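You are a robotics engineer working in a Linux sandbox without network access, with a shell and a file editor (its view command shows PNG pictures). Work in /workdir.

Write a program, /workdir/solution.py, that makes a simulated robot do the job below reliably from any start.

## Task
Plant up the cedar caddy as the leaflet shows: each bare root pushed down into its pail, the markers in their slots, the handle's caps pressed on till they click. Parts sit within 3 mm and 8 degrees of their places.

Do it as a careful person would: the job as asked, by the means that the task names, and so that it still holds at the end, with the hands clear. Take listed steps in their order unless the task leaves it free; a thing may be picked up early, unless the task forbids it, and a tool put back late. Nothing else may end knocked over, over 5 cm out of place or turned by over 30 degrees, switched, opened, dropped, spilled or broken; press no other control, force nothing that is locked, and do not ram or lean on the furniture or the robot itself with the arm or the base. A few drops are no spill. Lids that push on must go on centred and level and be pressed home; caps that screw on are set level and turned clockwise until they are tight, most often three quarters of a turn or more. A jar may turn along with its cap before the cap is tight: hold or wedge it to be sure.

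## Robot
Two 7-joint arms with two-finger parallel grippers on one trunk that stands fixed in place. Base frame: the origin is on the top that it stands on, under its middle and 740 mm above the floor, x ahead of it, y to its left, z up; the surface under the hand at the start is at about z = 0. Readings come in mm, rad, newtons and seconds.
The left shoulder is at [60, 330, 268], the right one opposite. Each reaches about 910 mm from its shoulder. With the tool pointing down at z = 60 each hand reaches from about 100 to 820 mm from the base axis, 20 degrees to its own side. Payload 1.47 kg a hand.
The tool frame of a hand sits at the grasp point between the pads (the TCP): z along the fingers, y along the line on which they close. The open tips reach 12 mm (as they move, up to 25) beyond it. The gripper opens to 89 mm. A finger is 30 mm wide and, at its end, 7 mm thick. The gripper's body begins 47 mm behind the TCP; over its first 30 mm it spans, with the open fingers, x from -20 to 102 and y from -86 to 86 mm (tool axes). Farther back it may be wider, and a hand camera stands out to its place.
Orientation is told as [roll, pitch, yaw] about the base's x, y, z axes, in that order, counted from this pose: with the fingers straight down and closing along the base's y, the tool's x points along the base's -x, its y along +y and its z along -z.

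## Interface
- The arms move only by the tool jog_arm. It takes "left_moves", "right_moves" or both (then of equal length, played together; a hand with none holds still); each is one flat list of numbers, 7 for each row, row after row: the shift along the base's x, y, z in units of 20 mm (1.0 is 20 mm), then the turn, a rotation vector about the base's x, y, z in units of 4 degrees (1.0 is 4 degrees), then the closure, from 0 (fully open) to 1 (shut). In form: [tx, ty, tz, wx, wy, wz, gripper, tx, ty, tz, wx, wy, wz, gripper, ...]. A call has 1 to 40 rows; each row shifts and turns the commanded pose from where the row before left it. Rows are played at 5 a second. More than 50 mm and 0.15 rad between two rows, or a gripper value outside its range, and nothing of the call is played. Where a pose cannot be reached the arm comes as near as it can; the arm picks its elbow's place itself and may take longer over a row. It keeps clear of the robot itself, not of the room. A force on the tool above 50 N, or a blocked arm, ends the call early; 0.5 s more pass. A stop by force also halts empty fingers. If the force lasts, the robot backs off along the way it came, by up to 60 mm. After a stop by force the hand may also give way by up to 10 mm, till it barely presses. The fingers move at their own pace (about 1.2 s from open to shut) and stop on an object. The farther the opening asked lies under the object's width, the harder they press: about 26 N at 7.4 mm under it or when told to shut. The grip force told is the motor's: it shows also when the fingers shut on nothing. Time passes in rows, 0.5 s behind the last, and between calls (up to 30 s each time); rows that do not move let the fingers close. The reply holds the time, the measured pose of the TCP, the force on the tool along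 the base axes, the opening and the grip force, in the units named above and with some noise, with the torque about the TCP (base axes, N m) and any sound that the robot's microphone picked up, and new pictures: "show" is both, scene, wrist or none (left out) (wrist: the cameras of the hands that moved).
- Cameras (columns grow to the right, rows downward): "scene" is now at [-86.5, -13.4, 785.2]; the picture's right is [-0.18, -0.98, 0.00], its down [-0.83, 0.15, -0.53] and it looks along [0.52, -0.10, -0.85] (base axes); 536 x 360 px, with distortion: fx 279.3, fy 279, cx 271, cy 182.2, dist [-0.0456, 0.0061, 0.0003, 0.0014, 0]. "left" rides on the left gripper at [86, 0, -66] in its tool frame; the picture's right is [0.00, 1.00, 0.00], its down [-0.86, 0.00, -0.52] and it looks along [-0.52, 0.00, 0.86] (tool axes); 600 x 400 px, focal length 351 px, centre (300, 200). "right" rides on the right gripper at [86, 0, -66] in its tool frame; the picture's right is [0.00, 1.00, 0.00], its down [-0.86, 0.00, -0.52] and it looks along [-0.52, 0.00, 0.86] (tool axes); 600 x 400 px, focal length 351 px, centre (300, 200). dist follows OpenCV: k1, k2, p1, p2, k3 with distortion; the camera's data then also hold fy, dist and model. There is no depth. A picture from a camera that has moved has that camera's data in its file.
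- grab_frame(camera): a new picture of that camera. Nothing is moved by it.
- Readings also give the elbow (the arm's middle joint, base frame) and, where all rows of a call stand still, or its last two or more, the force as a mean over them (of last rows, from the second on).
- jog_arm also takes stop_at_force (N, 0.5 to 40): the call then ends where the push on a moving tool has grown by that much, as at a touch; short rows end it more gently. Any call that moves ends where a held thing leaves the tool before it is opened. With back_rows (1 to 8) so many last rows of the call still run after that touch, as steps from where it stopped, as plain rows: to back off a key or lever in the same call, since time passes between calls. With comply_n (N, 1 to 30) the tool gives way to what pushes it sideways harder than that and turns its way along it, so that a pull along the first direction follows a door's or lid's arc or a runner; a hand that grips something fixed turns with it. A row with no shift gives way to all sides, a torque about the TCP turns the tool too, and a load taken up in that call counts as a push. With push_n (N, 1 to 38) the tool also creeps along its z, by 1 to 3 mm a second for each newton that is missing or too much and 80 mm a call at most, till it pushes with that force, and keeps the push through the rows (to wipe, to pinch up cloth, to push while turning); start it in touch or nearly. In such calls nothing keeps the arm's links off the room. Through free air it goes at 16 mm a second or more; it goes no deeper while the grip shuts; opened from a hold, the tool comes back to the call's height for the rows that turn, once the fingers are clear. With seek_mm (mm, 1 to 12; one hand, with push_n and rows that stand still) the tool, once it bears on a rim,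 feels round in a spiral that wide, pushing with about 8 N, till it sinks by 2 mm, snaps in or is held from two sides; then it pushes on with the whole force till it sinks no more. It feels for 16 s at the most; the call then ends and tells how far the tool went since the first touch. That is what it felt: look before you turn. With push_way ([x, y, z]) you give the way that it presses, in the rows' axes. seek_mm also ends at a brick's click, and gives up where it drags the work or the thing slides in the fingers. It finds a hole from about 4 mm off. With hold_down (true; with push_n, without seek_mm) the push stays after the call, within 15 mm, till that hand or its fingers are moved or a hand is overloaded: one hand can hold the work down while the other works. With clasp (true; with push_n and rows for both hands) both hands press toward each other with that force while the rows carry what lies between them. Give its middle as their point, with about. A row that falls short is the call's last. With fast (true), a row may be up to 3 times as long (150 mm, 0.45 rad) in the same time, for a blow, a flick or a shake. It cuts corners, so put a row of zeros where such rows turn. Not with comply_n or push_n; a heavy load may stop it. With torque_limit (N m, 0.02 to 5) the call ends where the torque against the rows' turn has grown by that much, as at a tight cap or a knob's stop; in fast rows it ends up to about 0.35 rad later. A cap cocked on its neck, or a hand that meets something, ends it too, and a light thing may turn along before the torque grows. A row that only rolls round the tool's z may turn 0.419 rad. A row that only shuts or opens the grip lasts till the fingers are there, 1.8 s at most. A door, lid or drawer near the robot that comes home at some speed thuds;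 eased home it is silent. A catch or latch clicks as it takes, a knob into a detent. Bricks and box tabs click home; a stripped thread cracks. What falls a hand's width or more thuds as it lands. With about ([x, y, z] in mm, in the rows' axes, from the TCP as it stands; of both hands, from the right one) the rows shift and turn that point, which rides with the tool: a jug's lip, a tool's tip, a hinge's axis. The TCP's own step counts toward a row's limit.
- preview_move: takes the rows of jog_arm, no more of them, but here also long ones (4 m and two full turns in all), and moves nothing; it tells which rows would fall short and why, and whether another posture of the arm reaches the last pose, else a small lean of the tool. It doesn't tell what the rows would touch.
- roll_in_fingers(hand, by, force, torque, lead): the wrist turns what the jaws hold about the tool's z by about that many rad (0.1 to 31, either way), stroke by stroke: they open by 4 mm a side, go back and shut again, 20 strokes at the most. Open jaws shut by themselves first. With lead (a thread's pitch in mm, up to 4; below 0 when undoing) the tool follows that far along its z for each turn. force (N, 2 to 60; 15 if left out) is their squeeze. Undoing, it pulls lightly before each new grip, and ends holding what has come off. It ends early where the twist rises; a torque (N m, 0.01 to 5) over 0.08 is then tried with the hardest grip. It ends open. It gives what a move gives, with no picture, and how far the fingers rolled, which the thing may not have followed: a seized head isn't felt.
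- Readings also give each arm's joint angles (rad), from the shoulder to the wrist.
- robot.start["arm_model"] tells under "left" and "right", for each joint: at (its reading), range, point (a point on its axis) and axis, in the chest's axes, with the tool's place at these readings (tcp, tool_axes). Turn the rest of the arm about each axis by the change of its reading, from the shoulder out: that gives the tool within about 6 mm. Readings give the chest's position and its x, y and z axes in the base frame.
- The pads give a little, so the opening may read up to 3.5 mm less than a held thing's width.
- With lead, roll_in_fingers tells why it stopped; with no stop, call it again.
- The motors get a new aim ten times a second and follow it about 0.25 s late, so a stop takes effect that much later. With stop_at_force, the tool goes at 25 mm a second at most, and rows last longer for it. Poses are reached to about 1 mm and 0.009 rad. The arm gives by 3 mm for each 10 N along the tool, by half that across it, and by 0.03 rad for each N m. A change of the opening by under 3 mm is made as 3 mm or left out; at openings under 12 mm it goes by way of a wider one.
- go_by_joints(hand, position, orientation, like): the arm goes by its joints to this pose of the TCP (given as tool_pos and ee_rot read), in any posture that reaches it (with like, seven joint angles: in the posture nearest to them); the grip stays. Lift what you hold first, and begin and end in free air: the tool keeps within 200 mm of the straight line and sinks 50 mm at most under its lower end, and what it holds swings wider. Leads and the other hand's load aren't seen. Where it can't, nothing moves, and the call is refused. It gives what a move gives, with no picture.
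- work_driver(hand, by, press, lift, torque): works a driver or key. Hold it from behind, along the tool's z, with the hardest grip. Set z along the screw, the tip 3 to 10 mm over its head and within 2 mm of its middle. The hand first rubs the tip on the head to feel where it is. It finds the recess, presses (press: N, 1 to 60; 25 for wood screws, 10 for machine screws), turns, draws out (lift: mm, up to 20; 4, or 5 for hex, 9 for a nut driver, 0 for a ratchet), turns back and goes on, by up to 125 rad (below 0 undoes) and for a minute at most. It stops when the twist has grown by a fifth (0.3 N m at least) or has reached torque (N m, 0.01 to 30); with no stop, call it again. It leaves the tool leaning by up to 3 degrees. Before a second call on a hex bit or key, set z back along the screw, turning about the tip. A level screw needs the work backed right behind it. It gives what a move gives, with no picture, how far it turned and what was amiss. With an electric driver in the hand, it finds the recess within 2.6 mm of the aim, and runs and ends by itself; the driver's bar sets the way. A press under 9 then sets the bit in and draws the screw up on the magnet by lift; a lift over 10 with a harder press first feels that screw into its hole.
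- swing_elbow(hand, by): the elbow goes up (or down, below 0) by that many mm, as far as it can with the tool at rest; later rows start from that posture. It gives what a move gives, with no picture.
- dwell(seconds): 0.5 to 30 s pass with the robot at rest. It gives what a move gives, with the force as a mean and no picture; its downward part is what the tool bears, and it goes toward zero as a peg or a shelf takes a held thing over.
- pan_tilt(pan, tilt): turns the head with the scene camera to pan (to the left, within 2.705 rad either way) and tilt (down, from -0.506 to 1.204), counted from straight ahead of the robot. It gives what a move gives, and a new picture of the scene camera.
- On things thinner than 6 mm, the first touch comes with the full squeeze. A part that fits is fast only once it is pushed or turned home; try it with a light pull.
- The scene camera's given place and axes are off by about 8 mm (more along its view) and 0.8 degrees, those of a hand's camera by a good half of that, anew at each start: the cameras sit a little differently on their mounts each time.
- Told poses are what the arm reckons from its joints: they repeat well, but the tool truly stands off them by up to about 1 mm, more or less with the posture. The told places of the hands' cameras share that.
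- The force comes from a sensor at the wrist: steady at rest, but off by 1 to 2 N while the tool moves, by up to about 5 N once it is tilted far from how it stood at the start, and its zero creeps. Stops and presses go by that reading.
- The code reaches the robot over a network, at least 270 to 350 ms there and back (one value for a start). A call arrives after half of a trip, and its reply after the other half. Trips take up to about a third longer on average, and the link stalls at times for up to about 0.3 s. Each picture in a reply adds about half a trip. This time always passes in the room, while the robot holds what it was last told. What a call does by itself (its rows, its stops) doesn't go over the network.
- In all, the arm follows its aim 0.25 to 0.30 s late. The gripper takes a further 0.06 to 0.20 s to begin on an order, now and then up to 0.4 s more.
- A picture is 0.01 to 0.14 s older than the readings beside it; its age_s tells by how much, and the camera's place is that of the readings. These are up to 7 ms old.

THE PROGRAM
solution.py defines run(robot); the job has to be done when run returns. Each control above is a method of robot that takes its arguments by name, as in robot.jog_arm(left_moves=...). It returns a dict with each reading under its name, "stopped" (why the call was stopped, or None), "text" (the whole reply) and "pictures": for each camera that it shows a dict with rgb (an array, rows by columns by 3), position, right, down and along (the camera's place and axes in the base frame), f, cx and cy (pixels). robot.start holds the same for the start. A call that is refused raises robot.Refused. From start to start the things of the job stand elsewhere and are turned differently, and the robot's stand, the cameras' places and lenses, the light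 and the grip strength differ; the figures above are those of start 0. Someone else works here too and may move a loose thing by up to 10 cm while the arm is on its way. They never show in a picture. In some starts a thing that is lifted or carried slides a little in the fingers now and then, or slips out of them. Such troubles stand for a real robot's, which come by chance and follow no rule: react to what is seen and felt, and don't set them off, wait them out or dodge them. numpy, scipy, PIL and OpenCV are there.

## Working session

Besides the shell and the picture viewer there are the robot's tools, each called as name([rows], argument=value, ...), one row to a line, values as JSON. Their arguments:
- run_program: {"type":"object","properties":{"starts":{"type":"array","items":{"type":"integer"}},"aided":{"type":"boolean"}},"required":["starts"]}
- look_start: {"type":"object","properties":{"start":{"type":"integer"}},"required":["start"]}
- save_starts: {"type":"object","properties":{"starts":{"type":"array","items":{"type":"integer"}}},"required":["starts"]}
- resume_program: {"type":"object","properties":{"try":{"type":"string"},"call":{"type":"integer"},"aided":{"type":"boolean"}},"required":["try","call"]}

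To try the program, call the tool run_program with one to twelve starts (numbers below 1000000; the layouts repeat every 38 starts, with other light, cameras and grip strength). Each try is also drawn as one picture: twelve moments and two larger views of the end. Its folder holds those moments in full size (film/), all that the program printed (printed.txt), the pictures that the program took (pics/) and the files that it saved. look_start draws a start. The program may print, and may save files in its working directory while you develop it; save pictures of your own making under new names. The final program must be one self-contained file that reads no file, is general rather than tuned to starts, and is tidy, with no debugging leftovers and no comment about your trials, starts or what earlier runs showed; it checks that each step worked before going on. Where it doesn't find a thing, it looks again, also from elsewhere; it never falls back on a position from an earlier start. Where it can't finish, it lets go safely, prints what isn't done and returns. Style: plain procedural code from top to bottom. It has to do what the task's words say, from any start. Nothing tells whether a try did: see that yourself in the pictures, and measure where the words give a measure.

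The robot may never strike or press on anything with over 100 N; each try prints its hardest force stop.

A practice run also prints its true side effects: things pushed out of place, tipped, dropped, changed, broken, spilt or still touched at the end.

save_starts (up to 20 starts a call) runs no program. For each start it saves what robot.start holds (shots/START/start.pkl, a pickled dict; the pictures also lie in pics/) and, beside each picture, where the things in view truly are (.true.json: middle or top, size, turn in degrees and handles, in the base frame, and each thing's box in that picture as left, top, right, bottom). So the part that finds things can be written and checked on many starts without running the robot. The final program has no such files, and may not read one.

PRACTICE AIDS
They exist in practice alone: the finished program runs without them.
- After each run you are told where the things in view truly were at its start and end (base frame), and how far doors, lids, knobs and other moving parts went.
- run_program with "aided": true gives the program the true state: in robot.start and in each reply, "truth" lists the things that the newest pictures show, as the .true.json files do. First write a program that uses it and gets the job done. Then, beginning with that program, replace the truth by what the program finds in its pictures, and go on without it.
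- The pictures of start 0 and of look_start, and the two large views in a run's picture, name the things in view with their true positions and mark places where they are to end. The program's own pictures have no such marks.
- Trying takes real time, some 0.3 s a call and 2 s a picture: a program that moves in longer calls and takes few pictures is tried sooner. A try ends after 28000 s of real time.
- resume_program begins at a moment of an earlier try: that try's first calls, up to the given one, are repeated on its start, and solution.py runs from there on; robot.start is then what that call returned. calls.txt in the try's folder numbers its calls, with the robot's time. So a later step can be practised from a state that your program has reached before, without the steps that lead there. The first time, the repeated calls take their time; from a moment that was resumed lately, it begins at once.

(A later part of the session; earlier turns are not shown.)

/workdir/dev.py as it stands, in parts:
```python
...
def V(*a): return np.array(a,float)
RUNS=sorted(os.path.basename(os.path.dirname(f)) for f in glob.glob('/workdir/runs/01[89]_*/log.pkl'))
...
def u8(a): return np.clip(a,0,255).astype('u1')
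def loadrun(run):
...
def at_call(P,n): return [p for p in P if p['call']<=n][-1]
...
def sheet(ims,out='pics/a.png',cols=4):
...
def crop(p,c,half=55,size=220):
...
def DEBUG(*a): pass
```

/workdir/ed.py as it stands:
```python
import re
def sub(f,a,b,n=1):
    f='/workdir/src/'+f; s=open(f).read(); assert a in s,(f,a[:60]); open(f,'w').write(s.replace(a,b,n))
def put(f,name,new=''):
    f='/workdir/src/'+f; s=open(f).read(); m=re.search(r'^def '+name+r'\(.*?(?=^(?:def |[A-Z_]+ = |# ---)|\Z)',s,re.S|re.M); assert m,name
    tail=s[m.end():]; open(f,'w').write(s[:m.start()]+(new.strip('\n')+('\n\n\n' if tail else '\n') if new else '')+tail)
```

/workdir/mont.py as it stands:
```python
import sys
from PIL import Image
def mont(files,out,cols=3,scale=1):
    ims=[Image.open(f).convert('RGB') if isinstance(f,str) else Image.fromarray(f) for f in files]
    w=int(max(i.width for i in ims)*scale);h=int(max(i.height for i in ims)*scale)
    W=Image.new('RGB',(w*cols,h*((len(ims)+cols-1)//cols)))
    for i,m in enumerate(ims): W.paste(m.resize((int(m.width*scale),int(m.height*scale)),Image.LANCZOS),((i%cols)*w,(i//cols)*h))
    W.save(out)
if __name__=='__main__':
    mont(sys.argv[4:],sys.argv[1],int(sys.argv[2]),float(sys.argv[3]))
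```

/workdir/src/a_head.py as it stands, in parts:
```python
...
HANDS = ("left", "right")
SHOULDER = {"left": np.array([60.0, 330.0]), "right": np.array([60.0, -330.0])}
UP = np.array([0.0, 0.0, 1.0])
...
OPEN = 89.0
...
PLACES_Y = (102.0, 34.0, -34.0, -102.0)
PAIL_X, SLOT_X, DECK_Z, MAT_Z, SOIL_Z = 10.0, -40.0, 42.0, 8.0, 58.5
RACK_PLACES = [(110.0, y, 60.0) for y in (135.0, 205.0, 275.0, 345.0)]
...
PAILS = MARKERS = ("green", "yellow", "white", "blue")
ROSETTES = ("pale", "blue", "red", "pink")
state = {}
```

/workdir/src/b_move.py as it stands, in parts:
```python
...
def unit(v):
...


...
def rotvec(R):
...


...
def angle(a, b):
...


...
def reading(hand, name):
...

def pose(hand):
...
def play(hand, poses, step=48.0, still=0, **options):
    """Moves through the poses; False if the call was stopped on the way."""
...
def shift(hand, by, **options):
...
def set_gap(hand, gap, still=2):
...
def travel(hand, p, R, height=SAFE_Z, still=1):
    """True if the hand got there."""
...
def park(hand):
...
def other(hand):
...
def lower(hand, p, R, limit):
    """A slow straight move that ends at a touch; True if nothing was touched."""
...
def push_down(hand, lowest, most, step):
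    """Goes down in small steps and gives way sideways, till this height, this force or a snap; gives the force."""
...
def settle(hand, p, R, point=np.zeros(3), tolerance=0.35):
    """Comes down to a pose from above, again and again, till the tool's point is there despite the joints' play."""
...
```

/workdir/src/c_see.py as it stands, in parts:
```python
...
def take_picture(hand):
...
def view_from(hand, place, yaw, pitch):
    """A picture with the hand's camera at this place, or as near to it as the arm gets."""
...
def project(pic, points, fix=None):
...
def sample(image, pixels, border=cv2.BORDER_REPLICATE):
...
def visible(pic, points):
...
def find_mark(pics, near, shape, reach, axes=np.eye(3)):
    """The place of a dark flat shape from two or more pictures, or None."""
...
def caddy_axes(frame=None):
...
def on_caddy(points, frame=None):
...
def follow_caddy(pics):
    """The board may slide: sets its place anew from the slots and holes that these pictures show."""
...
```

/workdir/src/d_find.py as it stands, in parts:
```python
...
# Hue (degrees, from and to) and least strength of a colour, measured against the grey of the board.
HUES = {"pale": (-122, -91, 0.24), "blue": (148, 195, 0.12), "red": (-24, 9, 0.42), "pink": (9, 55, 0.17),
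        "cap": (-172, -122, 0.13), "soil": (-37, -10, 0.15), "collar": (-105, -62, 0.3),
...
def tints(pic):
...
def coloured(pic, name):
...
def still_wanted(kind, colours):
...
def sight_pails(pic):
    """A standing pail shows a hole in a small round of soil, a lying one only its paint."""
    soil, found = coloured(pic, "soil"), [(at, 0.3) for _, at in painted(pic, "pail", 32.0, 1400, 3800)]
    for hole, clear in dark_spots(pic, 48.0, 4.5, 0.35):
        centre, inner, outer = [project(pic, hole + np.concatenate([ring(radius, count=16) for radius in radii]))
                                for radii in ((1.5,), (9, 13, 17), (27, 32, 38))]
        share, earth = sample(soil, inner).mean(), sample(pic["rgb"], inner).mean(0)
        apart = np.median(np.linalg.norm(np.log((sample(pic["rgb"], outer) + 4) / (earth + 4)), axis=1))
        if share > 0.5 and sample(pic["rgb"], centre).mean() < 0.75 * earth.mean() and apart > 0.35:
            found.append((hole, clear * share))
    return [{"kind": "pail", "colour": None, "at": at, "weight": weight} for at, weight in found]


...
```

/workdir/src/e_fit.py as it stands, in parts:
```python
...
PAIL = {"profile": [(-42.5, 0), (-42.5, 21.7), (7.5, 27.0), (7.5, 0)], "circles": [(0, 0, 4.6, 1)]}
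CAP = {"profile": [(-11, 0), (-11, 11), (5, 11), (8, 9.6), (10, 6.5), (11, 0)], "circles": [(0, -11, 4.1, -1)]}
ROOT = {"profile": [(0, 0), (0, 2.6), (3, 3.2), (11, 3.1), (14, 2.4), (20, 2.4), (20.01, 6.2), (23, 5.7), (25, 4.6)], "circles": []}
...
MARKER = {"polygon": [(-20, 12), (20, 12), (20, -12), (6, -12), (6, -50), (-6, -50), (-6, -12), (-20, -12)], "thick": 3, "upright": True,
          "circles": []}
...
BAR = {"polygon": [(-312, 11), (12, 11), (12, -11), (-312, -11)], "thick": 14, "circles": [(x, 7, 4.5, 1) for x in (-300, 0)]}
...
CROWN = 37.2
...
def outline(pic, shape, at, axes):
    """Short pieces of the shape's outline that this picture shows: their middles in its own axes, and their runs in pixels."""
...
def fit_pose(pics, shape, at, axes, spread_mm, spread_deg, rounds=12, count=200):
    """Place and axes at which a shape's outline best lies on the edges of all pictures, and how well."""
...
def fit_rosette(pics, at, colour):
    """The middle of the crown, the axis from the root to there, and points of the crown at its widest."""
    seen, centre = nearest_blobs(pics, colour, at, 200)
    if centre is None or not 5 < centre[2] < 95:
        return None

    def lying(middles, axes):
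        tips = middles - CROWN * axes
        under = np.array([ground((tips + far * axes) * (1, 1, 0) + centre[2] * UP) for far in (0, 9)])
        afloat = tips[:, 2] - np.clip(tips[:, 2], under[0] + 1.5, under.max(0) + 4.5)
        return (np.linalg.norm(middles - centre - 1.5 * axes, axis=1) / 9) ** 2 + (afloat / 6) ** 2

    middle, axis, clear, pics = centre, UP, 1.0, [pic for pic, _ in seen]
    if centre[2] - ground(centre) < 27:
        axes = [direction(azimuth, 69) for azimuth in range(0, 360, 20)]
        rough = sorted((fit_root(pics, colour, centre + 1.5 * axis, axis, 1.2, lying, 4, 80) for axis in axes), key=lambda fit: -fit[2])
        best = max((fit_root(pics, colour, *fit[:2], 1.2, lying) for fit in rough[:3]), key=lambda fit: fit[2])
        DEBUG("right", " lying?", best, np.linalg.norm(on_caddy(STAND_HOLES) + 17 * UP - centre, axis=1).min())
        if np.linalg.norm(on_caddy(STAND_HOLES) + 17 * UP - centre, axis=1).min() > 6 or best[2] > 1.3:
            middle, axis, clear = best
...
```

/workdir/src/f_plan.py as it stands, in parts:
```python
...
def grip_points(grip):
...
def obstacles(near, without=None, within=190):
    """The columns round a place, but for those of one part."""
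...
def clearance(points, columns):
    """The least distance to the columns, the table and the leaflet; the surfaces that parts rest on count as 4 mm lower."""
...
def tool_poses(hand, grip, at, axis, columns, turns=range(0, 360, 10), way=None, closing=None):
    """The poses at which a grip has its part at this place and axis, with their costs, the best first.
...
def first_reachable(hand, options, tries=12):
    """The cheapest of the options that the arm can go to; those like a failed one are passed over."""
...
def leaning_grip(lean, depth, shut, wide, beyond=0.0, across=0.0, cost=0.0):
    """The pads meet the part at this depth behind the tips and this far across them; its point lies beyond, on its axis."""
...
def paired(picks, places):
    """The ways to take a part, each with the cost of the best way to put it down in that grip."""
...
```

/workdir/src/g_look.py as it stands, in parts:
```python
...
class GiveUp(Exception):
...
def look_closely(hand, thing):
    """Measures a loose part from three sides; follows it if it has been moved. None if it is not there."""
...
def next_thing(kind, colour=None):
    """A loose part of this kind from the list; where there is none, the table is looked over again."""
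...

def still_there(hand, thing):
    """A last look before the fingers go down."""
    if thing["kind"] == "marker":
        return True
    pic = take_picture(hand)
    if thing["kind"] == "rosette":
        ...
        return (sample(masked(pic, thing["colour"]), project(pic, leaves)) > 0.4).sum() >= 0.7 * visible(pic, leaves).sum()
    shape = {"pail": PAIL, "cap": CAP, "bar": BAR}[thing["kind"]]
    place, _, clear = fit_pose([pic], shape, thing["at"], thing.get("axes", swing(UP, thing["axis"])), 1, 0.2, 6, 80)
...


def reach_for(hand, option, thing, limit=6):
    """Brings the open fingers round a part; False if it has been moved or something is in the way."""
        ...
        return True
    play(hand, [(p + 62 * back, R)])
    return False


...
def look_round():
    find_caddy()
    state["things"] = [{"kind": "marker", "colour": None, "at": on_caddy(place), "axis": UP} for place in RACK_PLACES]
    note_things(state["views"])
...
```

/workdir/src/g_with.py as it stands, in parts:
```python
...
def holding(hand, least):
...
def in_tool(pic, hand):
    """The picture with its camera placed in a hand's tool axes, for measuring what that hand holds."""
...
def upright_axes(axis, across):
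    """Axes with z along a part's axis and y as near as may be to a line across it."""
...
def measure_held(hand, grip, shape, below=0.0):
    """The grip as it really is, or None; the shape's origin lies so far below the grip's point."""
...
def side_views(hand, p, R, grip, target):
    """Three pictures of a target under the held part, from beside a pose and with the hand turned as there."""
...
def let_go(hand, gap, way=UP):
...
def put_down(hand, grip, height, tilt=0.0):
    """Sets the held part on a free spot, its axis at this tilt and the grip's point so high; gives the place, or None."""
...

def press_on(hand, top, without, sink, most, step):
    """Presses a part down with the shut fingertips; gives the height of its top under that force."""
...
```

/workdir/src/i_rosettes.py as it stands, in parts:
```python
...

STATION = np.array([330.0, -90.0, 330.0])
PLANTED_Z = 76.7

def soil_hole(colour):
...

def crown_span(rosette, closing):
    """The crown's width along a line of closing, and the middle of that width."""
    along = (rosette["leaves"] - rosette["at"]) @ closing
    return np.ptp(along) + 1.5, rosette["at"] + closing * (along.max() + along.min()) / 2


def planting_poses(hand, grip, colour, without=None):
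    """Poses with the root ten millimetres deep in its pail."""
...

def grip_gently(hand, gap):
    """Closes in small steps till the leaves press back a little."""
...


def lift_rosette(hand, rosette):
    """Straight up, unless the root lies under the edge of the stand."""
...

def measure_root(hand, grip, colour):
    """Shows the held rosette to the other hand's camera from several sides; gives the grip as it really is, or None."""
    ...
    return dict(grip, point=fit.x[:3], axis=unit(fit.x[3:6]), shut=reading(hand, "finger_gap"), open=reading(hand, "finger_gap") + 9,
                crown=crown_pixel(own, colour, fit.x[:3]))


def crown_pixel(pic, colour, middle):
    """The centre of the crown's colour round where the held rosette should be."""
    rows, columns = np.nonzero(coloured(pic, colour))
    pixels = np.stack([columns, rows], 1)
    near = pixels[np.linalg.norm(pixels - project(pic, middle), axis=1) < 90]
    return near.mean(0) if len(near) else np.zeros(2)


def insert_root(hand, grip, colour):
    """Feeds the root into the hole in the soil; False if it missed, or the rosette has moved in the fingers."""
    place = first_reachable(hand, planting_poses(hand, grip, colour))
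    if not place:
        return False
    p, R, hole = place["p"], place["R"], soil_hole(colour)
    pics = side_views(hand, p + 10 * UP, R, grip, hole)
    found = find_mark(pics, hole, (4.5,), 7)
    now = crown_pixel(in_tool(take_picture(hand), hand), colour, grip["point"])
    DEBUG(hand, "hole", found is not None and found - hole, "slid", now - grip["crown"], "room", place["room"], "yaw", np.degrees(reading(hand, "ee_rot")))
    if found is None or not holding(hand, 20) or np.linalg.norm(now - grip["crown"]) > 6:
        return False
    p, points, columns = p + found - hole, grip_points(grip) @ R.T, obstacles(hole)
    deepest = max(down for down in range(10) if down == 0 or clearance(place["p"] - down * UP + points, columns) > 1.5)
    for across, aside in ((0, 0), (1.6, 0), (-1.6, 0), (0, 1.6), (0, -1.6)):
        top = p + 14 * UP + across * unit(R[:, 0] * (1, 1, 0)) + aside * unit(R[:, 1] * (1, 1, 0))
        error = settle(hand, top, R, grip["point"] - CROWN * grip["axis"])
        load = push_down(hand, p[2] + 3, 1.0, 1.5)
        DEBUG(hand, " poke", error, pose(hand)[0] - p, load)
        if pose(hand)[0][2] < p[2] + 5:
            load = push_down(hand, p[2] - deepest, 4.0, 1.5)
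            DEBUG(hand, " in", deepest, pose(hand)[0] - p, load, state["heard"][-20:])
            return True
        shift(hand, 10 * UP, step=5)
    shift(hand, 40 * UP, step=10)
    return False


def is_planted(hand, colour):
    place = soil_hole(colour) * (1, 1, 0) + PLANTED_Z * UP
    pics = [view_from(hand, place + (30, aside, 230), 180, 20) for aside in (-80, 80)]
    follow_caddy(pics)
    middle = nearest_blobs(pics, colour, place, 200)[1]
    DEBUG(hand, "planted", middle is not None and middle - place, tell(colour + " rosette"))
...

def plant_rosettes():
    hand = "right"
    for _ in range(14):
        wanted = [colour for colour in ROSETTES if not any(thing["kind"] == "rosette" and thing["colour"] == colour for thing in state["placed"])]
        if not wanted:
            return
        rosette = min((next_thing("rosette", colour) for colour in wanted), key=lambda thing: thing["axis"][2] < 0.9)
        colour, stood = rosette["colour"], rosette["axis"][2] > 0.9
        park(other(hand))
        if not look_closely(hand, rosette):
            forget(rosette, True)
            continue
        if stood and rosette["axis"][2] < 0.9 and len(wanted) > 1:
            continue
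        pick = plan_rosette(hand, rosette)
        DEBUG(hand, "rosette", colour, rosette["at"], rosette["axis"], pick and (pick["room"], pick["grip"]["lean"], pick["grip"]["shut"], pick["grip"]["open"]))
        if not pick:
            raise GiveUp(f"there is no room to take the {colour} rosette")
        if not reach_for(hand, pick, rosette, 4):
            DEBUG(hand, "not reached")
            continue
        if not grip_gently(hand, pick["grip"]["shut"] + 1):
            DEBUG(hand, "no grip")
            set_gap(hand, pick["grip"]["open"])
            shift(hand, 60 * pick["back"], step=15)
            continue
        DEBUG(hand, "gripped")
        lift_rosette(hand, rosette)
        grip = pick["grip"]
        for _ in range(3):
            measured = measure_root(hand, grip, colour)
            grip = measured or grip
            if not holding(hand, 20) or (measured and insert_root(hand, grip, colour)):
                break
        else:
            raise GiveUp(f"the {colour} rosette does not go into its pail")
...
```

```bash
cd /workdir && cat > t_x.py <<'E'
from dev import *
ims=[]
for run,calls,c in (('021_start8',(152,154,156,180,182,184),(422,-414,50)),('021_start35',(179,181,183),(297,-487,45))):
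    P=loadrun(run)
    for n in calls:
        p=at_call(P,n); im,M=crop(p,c,36,200); m=cv2.warpAffine(coloured(p,'pale'),M,(200,200))
        t=cv2.warpAffine(tints(p),M,(200,200)); hue=np.degrees(np.arctan2(t[...,1],t[...,0])); st=np.hypot(t[...,0],t[...,1])
        g=(t[...,0]<0.0)&(st>0.15); print(n,np.percentile(hue[g],[5,25,50,75,95]),np.percentile(st[g],[5,50,95]),np.percentile(hue[:20],[5,50,95]))
        ims.append(np.vstack([u8(im*1.6),u8(np.repeat(m[...,None],3,2)*255)]))
sheet(ims,cols=9)
E
python t_x.py; python t_fit3.py | cut -c1-100
```

```text
152 [-111.26 -106.98 -102.78  -98.07  -92.09] [0.38 0.71 1.08] [-52.19 -49.86 -47.32]
154 [-111.28 -105.49 -102.01  -98.06  -92.46] [0.43 0.75 1.09] [-52.56 -49.81 -47.16]
156 [-112.55 -106.37 -102.72  -98.14  -92.04] [0.38 0.74 1.07] [-53.79 -51.18 -48.65]
180 [-108.97 -101.95  -96.14  -93.03  -90.72] [0.33 0.53 0.8 ] [-52.13 -49.78 -47.47]
182 [-108.26 -102.26  -98.41  -94.97  -91.14] [0.32 0.77 1.07] [-52.1  -49.88 -46.91]
184 [-107.24 -100.81  -97.68  -94.63  -91.19] [0.28 0.7  1.04] [-54.03 -51.53 -48.88]
179 [-110.9  -107.68 -104.17  -99.72  -92.71] [0.38 0.59 0.82] [-73.49 -45.08  15.18]
181 [-110.04 -107.01 -103.54  -99.1   -92.73] [0.28 0.59 0.85] [-48.4  -24.94  11.01]
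183 [-110.07 -107.39 -103.64  -98.81  -92.71] [0.25 0.57 0.86] [-47.78 -15.5   14.39]
2 red T 56 63 az -59 tipz 5.0 cz 22.0 1.28 -20.5 17.6 0.8s
32 red T 56 60 az -58 tipz 3.4 cz 21.8 1.56 -16.0 17.2 0.7s
8 red T 69 72 az -67 tipz 12.1 cz 23.3 1.44 -15.8 17.2 0.8s
22 red T 81 81 az -80 tipz 11.6 cz 17.4 1.48 -15.3 17.2 0.8s
24 red T 69 73 az -66 tipz 12.0 cz 23.0 1.60 -15.7 17.6 0.7s
25 red T 69 75 az -65 tipz 11.8 cz 21.4 1.37 -17.4 15.8 0.7s
25 pink T 69 81 az -220 tipz 10.1 cz 15.8 1.22 -14.8 14.3 0.7s
26 red T 69 73 az -66 tipz 12.6 cz 23.3 1.32 -16.4 17.3 0.7s
29 red T 79 82 az -90 tipz 12.1 cz 17.5 1.52 -18.3 22.7 0.8s
3 red T 69 74 az -66 tipz 11.8 cz 22.1 1.47 -15.1 17.5 0.8s
35 blue T 68 72 az -266 tipz 12.6 cz 23.8 1.14 -17.3 15.1 0.8s
35 red T 69 73 az -67 tipz 12.5 cz 23.5 1.47 -16.0 16.8 0.8s
37 red T 69 74 az -67 tipz 12.5 cz 22.9 1.43 -17.9 16.5 0.8s
7 red T 69 73 az -70 tipz 12.5 cz 23.4 1.36 -15.3 17.5 0.8s
```

```bash
cd /workdir && python - <<'E'
from ed import *
sub('d_find.py','"pale": (-122, -91, 0.24)','"pale": (-122, -84, 0.24)')
sub('d_find.py','''        apart = np.median(np.linalg.norm(np.log((sample(pic["rgb"], outer) + 4) / (earth + 4)), axis=1))''','''        apart = np.percentile(np.linalg.norm(np.log((sample(pic["rgb"], outer) + 4) / (earth + 4)), axis=1), 25)''')
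sub('d_find.py','apart > 0.35','apart > 0.3')
sub('e_fit.py','best[2] > 1.3','best[2] > 1.2')
f='g_look.py'
put(f,'forget','''
def forget(thing, missed=False):
    """Takes a part off the list; a place where one was only thought to be is not tried again."""
    state["things"] = [known for known in state["things"] if known is not thing]
    if missed and "clear" not in thing:
        state["not_there"].append((thing["kind"], thing["at"]))
''')
sub(f,'''    state["things"] = [{"kind": "marker", "colour": None, "at": on_caddy(place), "axis": UP} for place in RACK_PLACES]''',
'''    state["things"] = [{"kind": "marker", "colour": None, "at": on_caddy(place), "axis": UP} for place in RACK_PLACES]''')
E
cat > src/h_pails.py <<'E'


# ---------------------------------------------------------------- step 1: the pails

def pail_place(colour):
    return on_caddy((PAIL_X, PLACES_Y[PAILS.index(colour)], SOIL_Z))


def plan_pail(hand, pail):
    """A grip by the rim that leaves the hand room both where the pail stands and at its hole; a lying one is taken aslant."""
    seat, columns, options = pail_place(pail["colour"]), obstacles(pail["at"], pail), []
    if pail["axis"][2] < 0.7:
        for lean in (44, -44, 34, -34, 50, -50):
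            grip = leaning_grip(lean, 10, 54, 66, beyond=7.5)
            options += tool_poses(hand, grip, pail["at"], pail["axis"], columns, (0, 10, -10, 20, -20))
        return first_reachable(hand, options)
    for lean in (0, 12, -12, 22, -22):
        grip = leaning_grip(lean, 18 - 0.27 * abs(lean), 54, 68, beyond=7.5, cost=abs(lean) / 10)
        options += paired(tool_poses(hand, grip, pail["at"], pail["axis"], columns),
                          tool_poses(hand, grip, seat, UP, obstacles(seat, pail), way=UP))
    return first_reachable(hand, options)


def lower_pail(hand, grip, colour):
    """Lets the held pail down into its hole; False if it would not go in."""
    seat = pail_place(colour)
    place = first_reachable(hand, tool_poses(hand, grip, seat, UP, obstacles(seat), way=UP))
    if not place or not travel(hand, place["p"] + 60 * UP, place["R"]) or not holding(hand, 40):
        return False
    p, R = place["p"], place["R"]
    error = settle(hand, p + 38 * UP, R, grip["point"], 0.7)
    lower(hand, state["aim"][hand][0] + error - 37 * UP, R, 4)
    DEBUG(hand, "pail down", pose(hand)[0] - p, place["room"], grip["point"], grip["axis"])
    if pose(hand)[0][2] - p[2] < 9:
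        let_go(hand, 68)
        return True
    play(hand, [(p + 60 * UP, R)])
    return False


def is_seated(hand, colour):
    """Only an upright pail sinks deep enough for the hole in its soil to be at its place."""
    pics = [view_from(hand, pail_place(colour) + (30, aside, 240), 180, 20) for aside in (-70, 70)]
    follow_caddy(pics)
    hole = find_mark(pics, pail_place(colour), (4.5,), 9)
    DEBUG(hand, "seated", hole is not None and hole - pail_place(colour))
    return hole is not None and np.linalg.norm(hole[:2] - pail_place(colour)[:2]) < 3 and hole[2] < SOIL_Z + 4


def seat_pails():
    for _ in range(16):
        if not still_wanted("pail", PAILS):
            return
        pail = next_thing("pail")
        hand, pick = choose_grip(pail, plan_pail)
        if not pick or not reach_for(hand, pick, pail):
            continue
        set_gap(hand, 48)
        shift(hand, 70 * UP, step=20)
        grip, colour, lowered = pick["grip"], pail["colour"], False
        for attempt in range(3):
            if attempt or pail["axis"][2] < 0.7:
                grip = state["grips"][hand] = measure_held(hand, grip, PAIL) or grip
            if not holding(hand, 40) or angle(grip["axis"], -UP) > 30:
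                break
            lowered = lower_pail(hand, grip, colour)
            if lowered:
                break
        if lowered and is_seated(hand, colour):
            forget(pail)
            state["placed"].append(dict(pail, at=pail_place(colour), axis=UP))
        elif not lowered and holding(hand, 40):
            set_aside(hand, grip, pail, 42.5)
    raise GiveUp("the pails could not all be seated")
E
python - <<'E'
from ed import *
f='g_look.py'
s=open('/workdir/src/'+f).read()
sub(f,'def still_there(','''def choose_grip(thing, plan):
    """Measures a part and plans its grip, with the nearer hand if that can take it. No grip if the part is not there."""
    distance = {hand: np.linalg.norm(thing["at"][:2] - SHOULDER[hand]) for hand in HANDS}
    first = {"pail": "left", "marker": "left", "rosette": "right"}.get(thing["kind"])
    for hand in sorted(HANDS, key=lambda hand: distance[hand] - 250 * (hand == first)):
        park(other(hand))
        if not look_closely(hand, thing):
            forget(thing, True)
            DEBUG(hand, "not there", thing["kind"], thing["at"])
            return hand, None
        pick = plan(hand, thing)
        DEBUG(hand, thing["kind"], thing["colour"], thing["at"], thing["axis"], thing["clear"],
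              pick and (pick["room"], pick["cost"], pick["grip"]["lean"], pick["grip"]["shut"], pick["grip"]["open"]))
        if pick:
            state["grips"][hand] = pick["grip"]
            return hand, pick
    raise GiveUp(f"there is no room to take the {thing['colour']} {thing['kind']}")


def still_there(''')
sub(f,'''    if thing["kind"] == "marker":
        return True
    pic = take_picture(hand)''','''    pic = take_picture(hand)''')
sub(f,'shape = {"pail": PAIL, "cap": CAP, "bar": BAR}[thing["kind"]]','shape = {"pail": PAIL, "cap": CAP, "bar": BAR, "marker": MARKER}[thing["kind"]]')
sub(f,'''    play(hand, [(p + 62 * back, R)])
    return False''','''    DEBUG(hand, "not reached", pose(hand)[0] - p)
    play(hand, [(p + 62 * back, R)])
    return False''')
sub('g_with.py','def press_on(','''def set_aside(hand, grip, thing, height, tilt=0.0):
    """Puts the held part down, so that it can be taken anew."""
    forget(thing)
    at = put_down(hand, grip, height, tilt)
    if at is None:
        raise GiveUp(f"there is no room to put the {thing['colour']} {thing['kind']} down")
    state["things"].insert(0, dict(thing, at=at, axis=UP))


def press_on(''')
f='i_rosettes.py'
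sub(f,'STATION = np.array([330.0, -90.0, 330.0])\n','')
put(f,'crown_span','''
def crown_span(rosette, closing):
    """The crown's width along a line of closing, and the middle of that width."""
    along = (rosette["leaves"] - rosette["at"]) @ closing
    low, high = min(along.min(), -14.5), max(along.max(), 14.5)
    return high - low + 1.5, rosette["at"] + closing * (low + high) / 2
''')
put(f,'grip_gently','''
def grip_gently(hand):
    """Closes in small steps, and lets the leaves come to rest after each, till they press back a little."""
    while True:
        for _ in range(6):
            before = reading(hand, "finger_gap")
            if play(hand, [], still=4) and abs(reading(hand, "finger_gap") - before) < 0.5:
                break
        gap = (1 - state["closure"][hand]) * OPEN
        if reading(hand, "finger_force") > 2.5 or gap < 24:
            return reading(hand, "finger_force") > 2.5
        set_gap(hand, gap - 3.05, still=4)
''')
put(f,'measure_root')
put(f,'crown_pixel','''
def crown_pixel(pic, colour, middle):
    """The centre of the crown's colour round where the held rosette should be."""
    rows, columns = np.nonzero(coloured(pic, colour))
    pixels = np.stack([columns, rows], 1)
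    near = pixels[np.linalg.norm(pixels - project(pic, middle), axis=1) < 80]
    return near.mean(0) if len(near) else np.zeros(2)
''')
put(f,'insert_root','''
def insert_root(hand, grip, colour):
    """Measures the root in the hand and feeds it into the hole in the soil; False if it missed."""
    grip = measure_held(hand, dict(grip, shut=reading(hand, "finger_gap"), open=reading(hand, "finger_gap") + 9), ROOT, CROWN)
    if not grip:
        return False
    state["grips"][hand] = grip
    before = crown_pixel(in_tool(take_picture(hand), hand), colour, grip["point"])
    place = first_reachable(hand, planting_poses(hand, grip, colour))
    if not place:
        return False
    p, R, hole = place["p"], place["R"], soil_hole(colour)
    found = find_mark(side_views(hand, p + 10 * UP, R, grip, hole), hole, (4.5,), 7)
    now = crown_pixel(in_tool(take_picture(hand), hand), colour, grip["point"])
    DEBUG(hand, "hole", found is not None and found - hole, "slid", now - before, "room", place["room"], "yaw", np.degrees(reading(hand, "ee_rot")))
    if found is None or not holding(hand, 20) or np.linalg.norm(now - before) > 10:
        return False
    p, points, columns = p + found - hole, grip_points(grip) @ R.T, obstacles(hole)
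    deepest = max(down for down in range(10) if down == 0 or clearance(place["p"] - down * UP + points, columns) > 1.5)
    for across, aside in ((0, 0), (1.6, 0), (-1.6, 0), (0, 1.6), (0, -1.6)):
        top = p + 14 * UP + across * unit(R[:, 0] * (1, 1, 0)) + aside * unit(R[:, 1] * (1, 1, 0))
        error = settle(hand, top, R, grip["point"] - CROWN * grip["axis"])
        load = push_down(hand, p[2] + 3, 1.0, 1.5)
        DEBUG(hand, " poke", error, pose(hand)[0] - p, load)
        if pose(hand)[0][2] < p[2] + 5:
            load = push_down(hand, p[2] - deepest, 4.0, 1.5)
            DEBUG(hand, " in", deepest, pose(hand)[0] - p, load, state["heard"][-20:])
            let_go(hand, grip["open"])
            return True
        shift(hand, 10 * UP, step=5)
    shift(hand, 40 * UP, step=10)
    return False
''')
put(f,'plant_rosettes','''
def plant_rosettes():
    for _ in range(18):
        wanted = still_wanted("rosette", ROSETTES)
        if not wanted:
            return
        rosette = min((next_thing("rosette", colour) for colour in wanted), key=lambda thing: thing["axis"][2] < 0.9)
        colour, stood = rosette["colour"], rosette["axis"][2] > 0.9
        hand, pick = choose_grip(rosette, plan_rosette)
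        if not pick or (stood and rosette["axis"][2] < 0.9 and len(wanted) > 1) or not reach_for(hand, pick, rosette, 4):
            continue
        set_gap(hand, pick["grip"]["shut"] + 4, still=4)
        if not grip_gently(hand):
            DEBUG(hand, "no grip")
            let_go(hand, pick["grip"]["open"], pick["back"])
            continue
        DEBUG(hand, "gripped")
        lift_rosette(hand, rosette)
        heard = len(state["heard"])
        for _ in range(3):
            if not holding(hand, 20) or not grip_gently(hand) or insert_root(hand, state["grips"][hand], colour):
                break
        if hand in state["grips"]:
            DEBUG(hand, "lost or stuck")
            if holding(hand, 20):
                set_aside(hand, state["grips"][hand], rosette, CROWN)
            continue
        top = soil_hole(colour) * (1, 1, 0) + 85.5 * UP
        if "snap" not in state["heard"][heard:]:
            press_on(hand, top, None, 12, 8, 1.0)
        if is_planted(hand, colour):
            forget(rosette)
            state["placed"].append(dict(rosette, at=soil_hole(colour) * (1, 1, 0) + PLANTED_Z * UP, axis=UP))
    raise GiveUp("the rosettes could not all be planted")
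''')
E
cat > t_x.py <<'E'
from dev import *
ims=[]
for run in RUNS:
    P,T=load(run); ps=[p for p in P if p['hand']=='left' and all(visible(p,on_caddy(V(110,y,60))).all() for y in (135,205)) ]
    ps=[p for p in P if 'mark' in str(p['tag']) or 'rack' in str(p['tag'])]
    print(run,len(ps),set(str(p['tag'])[:12] for p in P) if not ps else '')
    break
E
python t_x.py
```

```text
018_start2 2 
```

```bash
cd /workdir && cat > t_x.py <<'E'
from dev import *
ims=[]
for run in RUNS:
    P,T=load(run); ps=[p for p in P if 'mark' in str(p['tag']) or 'rack' in str(p['tag'])]
    if not ps: continue
    out=[]
    for place in RACK_PLACES:
        A=upright_axes(UP,caddy_axes()[:,0]); at,ax,c=fit_pose(ps,MARKER,on_caddy(place),A,2,np.array([2,2,2]))
        face=np.array([[x,0,z] for x in (-17.5,-16,16,17.5) for z in range(-9,10,3)]+[[x,0,z] for x in range(-15,16,3) for z in (9.5,)])
        t=np.median(np.concatenate([sample(tints(p),project(p,at+face@ax.T)) for p in ps]),0)
        out.append(f"{(at-on_caddy(place)).round(1)} {np.degrees(rotvec(ax@A.T)).round(0)} {c:.2f} {t}")
        if run in RUNS[:2]:
            for p in ps:
                im,M=crop(p,at-10*UP,40,200); pts,_=outline(p,MARKER,at,ax); px=project(p,at+pts@ax.T)@M[:,:2].T+M[:,2]
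                for x,y in px: cv2.circle(im,(int(round(x)),int(round(y))),0,(255,0,255),-1)
                ims.append(im)
    print(run[9:],ps[0]['at'].round(),*out,sep=' | ')
sheet(ims,cols=8)
E
python t_x.py | cut -c1-330
```

```text
2 | [434.  71. 301.] | [-0.2  0.1  2.4] [-0. -1. -0.] 0.75 [ 0.11 -0.37] | [-0.1 -0.2  0.8] [ 1. -2.  0.] 0.73 [-0.07  0.18] | [-0.2  0.2  3. ] [ 1. -1. -0.] 0.71 [-0.11 -0.23] | [-0.2 -0.8  2.9] [ 2. -1.  0.] 0.67 [0.04 0.02]
32 | [441. -22. 300.] | [ 0.4 -0.  -0.4] [-2. -1. -0.] 0.80 [ 0.07 -0.29] | [ 0.1 -0.3  0.7] [-2. -1. -0.] 0.75 [-0.07  0.16] | [3.7 0.5 0.4] [-0. -2.  0.] 0.79 [ 0.12 -0.2 ] | [ 1.8 -0.3  2. ] [-5. -9.  0.] 0.75 [0.03 0.04]
8 | [441. -22. 300.] | [-0.1 -0.3  1.2] [-1. -1. -1.] 0.69 [ 0.23 -0.53] | [ 3.3  1.2 -2.1] [3. 0. 1.] 0.68 [ 0.1  -0.01] | [ 0.3 -0.4  1.2] [-0. -1.  0.] 0.69 [-0.17 -0.28] | [ 0.1 -0.5  1.2] [ 3. -1.  1.] 0.70 [ 0.08 -0.02]
10 | [435.  72. 300.] | [-0.1  0.3  1.7] [-3. -1. -1.] 0.72 [ 0.12 -0.39] | [-0.2 -0.1  2.4] [-3. -2.  0.] 0.71 [-0.07  0.17] | [-0.1 -0.2  2.4] [ 1. -2.  1.] 0.71 [-0.17 -0.27] | [-0.   0.4  0.7] [ 2. -1.  0.] 0.73 [ 0.04 -0.01]
22 | [436.  72. 300.] | [0.2 0.1 0.1] [ 0. -1. -0.] 0.81 [ 0.04 -0.39] | [-0.1 -0.   0.9] [-2. -2. -0.] 0.76 [-0.08  0.18] | [-0.   0.3  1.2] [ 2. -1.  0.] 0.75 [-0.1  -0.23] | [ 0.2  0.3 -0. ] [ 2. -1.  0.] 0.73 [0.03 0.02]
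24 | [435.  72. 301.] | [ 0.2  0.1 -0.6] [-0. -1. -0.] 0.79 [ 0.06 -0.37] | [-0.1 -0.1  1.4] [-2. -2. -0.] 0.78 [-0.09  0.18] | [0.1 0.4 1.1] [ 1. -1.  0.] 0.73 [-0.07 -0.21] | [0.1 0.1 1.2] [ 2. -1. -0.] 0.71 [0.03 0.05]
25 | [439. -22. 301.] | [-0.1  0.2  0.2] [-0. -1. -0.] 0.78 [ 0.04 -0.38] | [ 0.3  0.2 -3.3] [ 1. -1.  0.] 0.78 [-0.01  0.02] | [-0.4  0.3  0.7] [ 0. -0. -0.] 0.77 [-0.11 -0.24] | [-0.4 -0.   1.5] [ 1. -1.  0.] 0.74 [0.04 0.01]
26 | [387.  75. 300.] | [-0.4  0.4  3.3] [-2. -2. -0.] 0.71 [ 0.15 -0.38] | [-0.3 -0.1  2.6] [-3. -2.  0.] 0.72 [-0.11  0.21] | [-0.2  0.2  2.3] [ 1. -1.  0.] 0.68 [-0.14 -0.26] | [-0.3 -0.2  2.8] [ 3. -1.  0.] 0.71 [ 0.06 -0.01]
29 | [435.  72. 300.] | [ 0.1  0.3 -0.1] [-3. -2. -1.] 0.71 [ 0.17 -0.42] | [-0.2  0.1  2. ] [-3. -2.  0.] 0.73 [-0.11  0.21] | [-0.   0.2  1.7] [ 1. -2.  0.] 0.69 [-0.13 -0.28] | [0.1 0.4 1.6] [ 3. -2.  1.] 0.73 [ 0.06 -0.01]
3 | [434.  72. 298.] | [0.  0.3 3.4] [-1. -1. -0.] 0.81 [ 0.04 -0.41] | [ 0.5 -0.4  0.5] [-4. -1. -0.] 0.78 [-0.25  0.26] | [ 4.2  0.4 -1.6] [-1. -3.  0.] 0.78 [ 0.09 -0.25] | [ 0.3 -0.5  1. ] [ 0. -0.  0.] 0.77 [ 0.05 -0.01]
35 | [436.  72. 300.] | [0.3 0.2 0.8] [-2. -1. -0.] 0.78 [ 0.1  -0.33] | [-0.4 -0.1  3.1] [-3. -2.  0.] 0.73 [-0.02  0.14] | [0.  0.1 2. ] [ 1. -1.  0.] 0.75 [-0.11 -0.23] | [0.3 0.6 0.3] [ 3. -1.  0.] 0.71 [0.05 0.02]
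37 | [429. 254. 300.] | [ 0.  -0.5  1.3] [-2. -1. -0.] 0.72 [ 0.21 -0.83] | [ 0.1 -0.1  1.8] [ 1. -1.  0.] 0.78 [-0.23  0.29] | [ 1.4 -0.   1.6] [-2.  6. -1.] 0.70 [-0.08 -0.26] | [ 0.2 -0.3  2.8] [ 3. -1.  0.] 0.72 [ 0.07 -0.05]
7 | [437.  26. 301.] | [-0.6  0.2  3.5] [-1. -1.  0.] 0.74 [ 0.14 -0.41] | [ 0.4  0.6 -2.4] [ 2. -1.  0.] 0.74 [-0.02  0.08] | [-0.4  0.1  3.3] [ 1. -1.  0.] 0.69 [-0.15 -0.28] | [-0.3  0.   1.8] [ 1. -0.  0.] 0.77 [ 0.06 -0.01]
```

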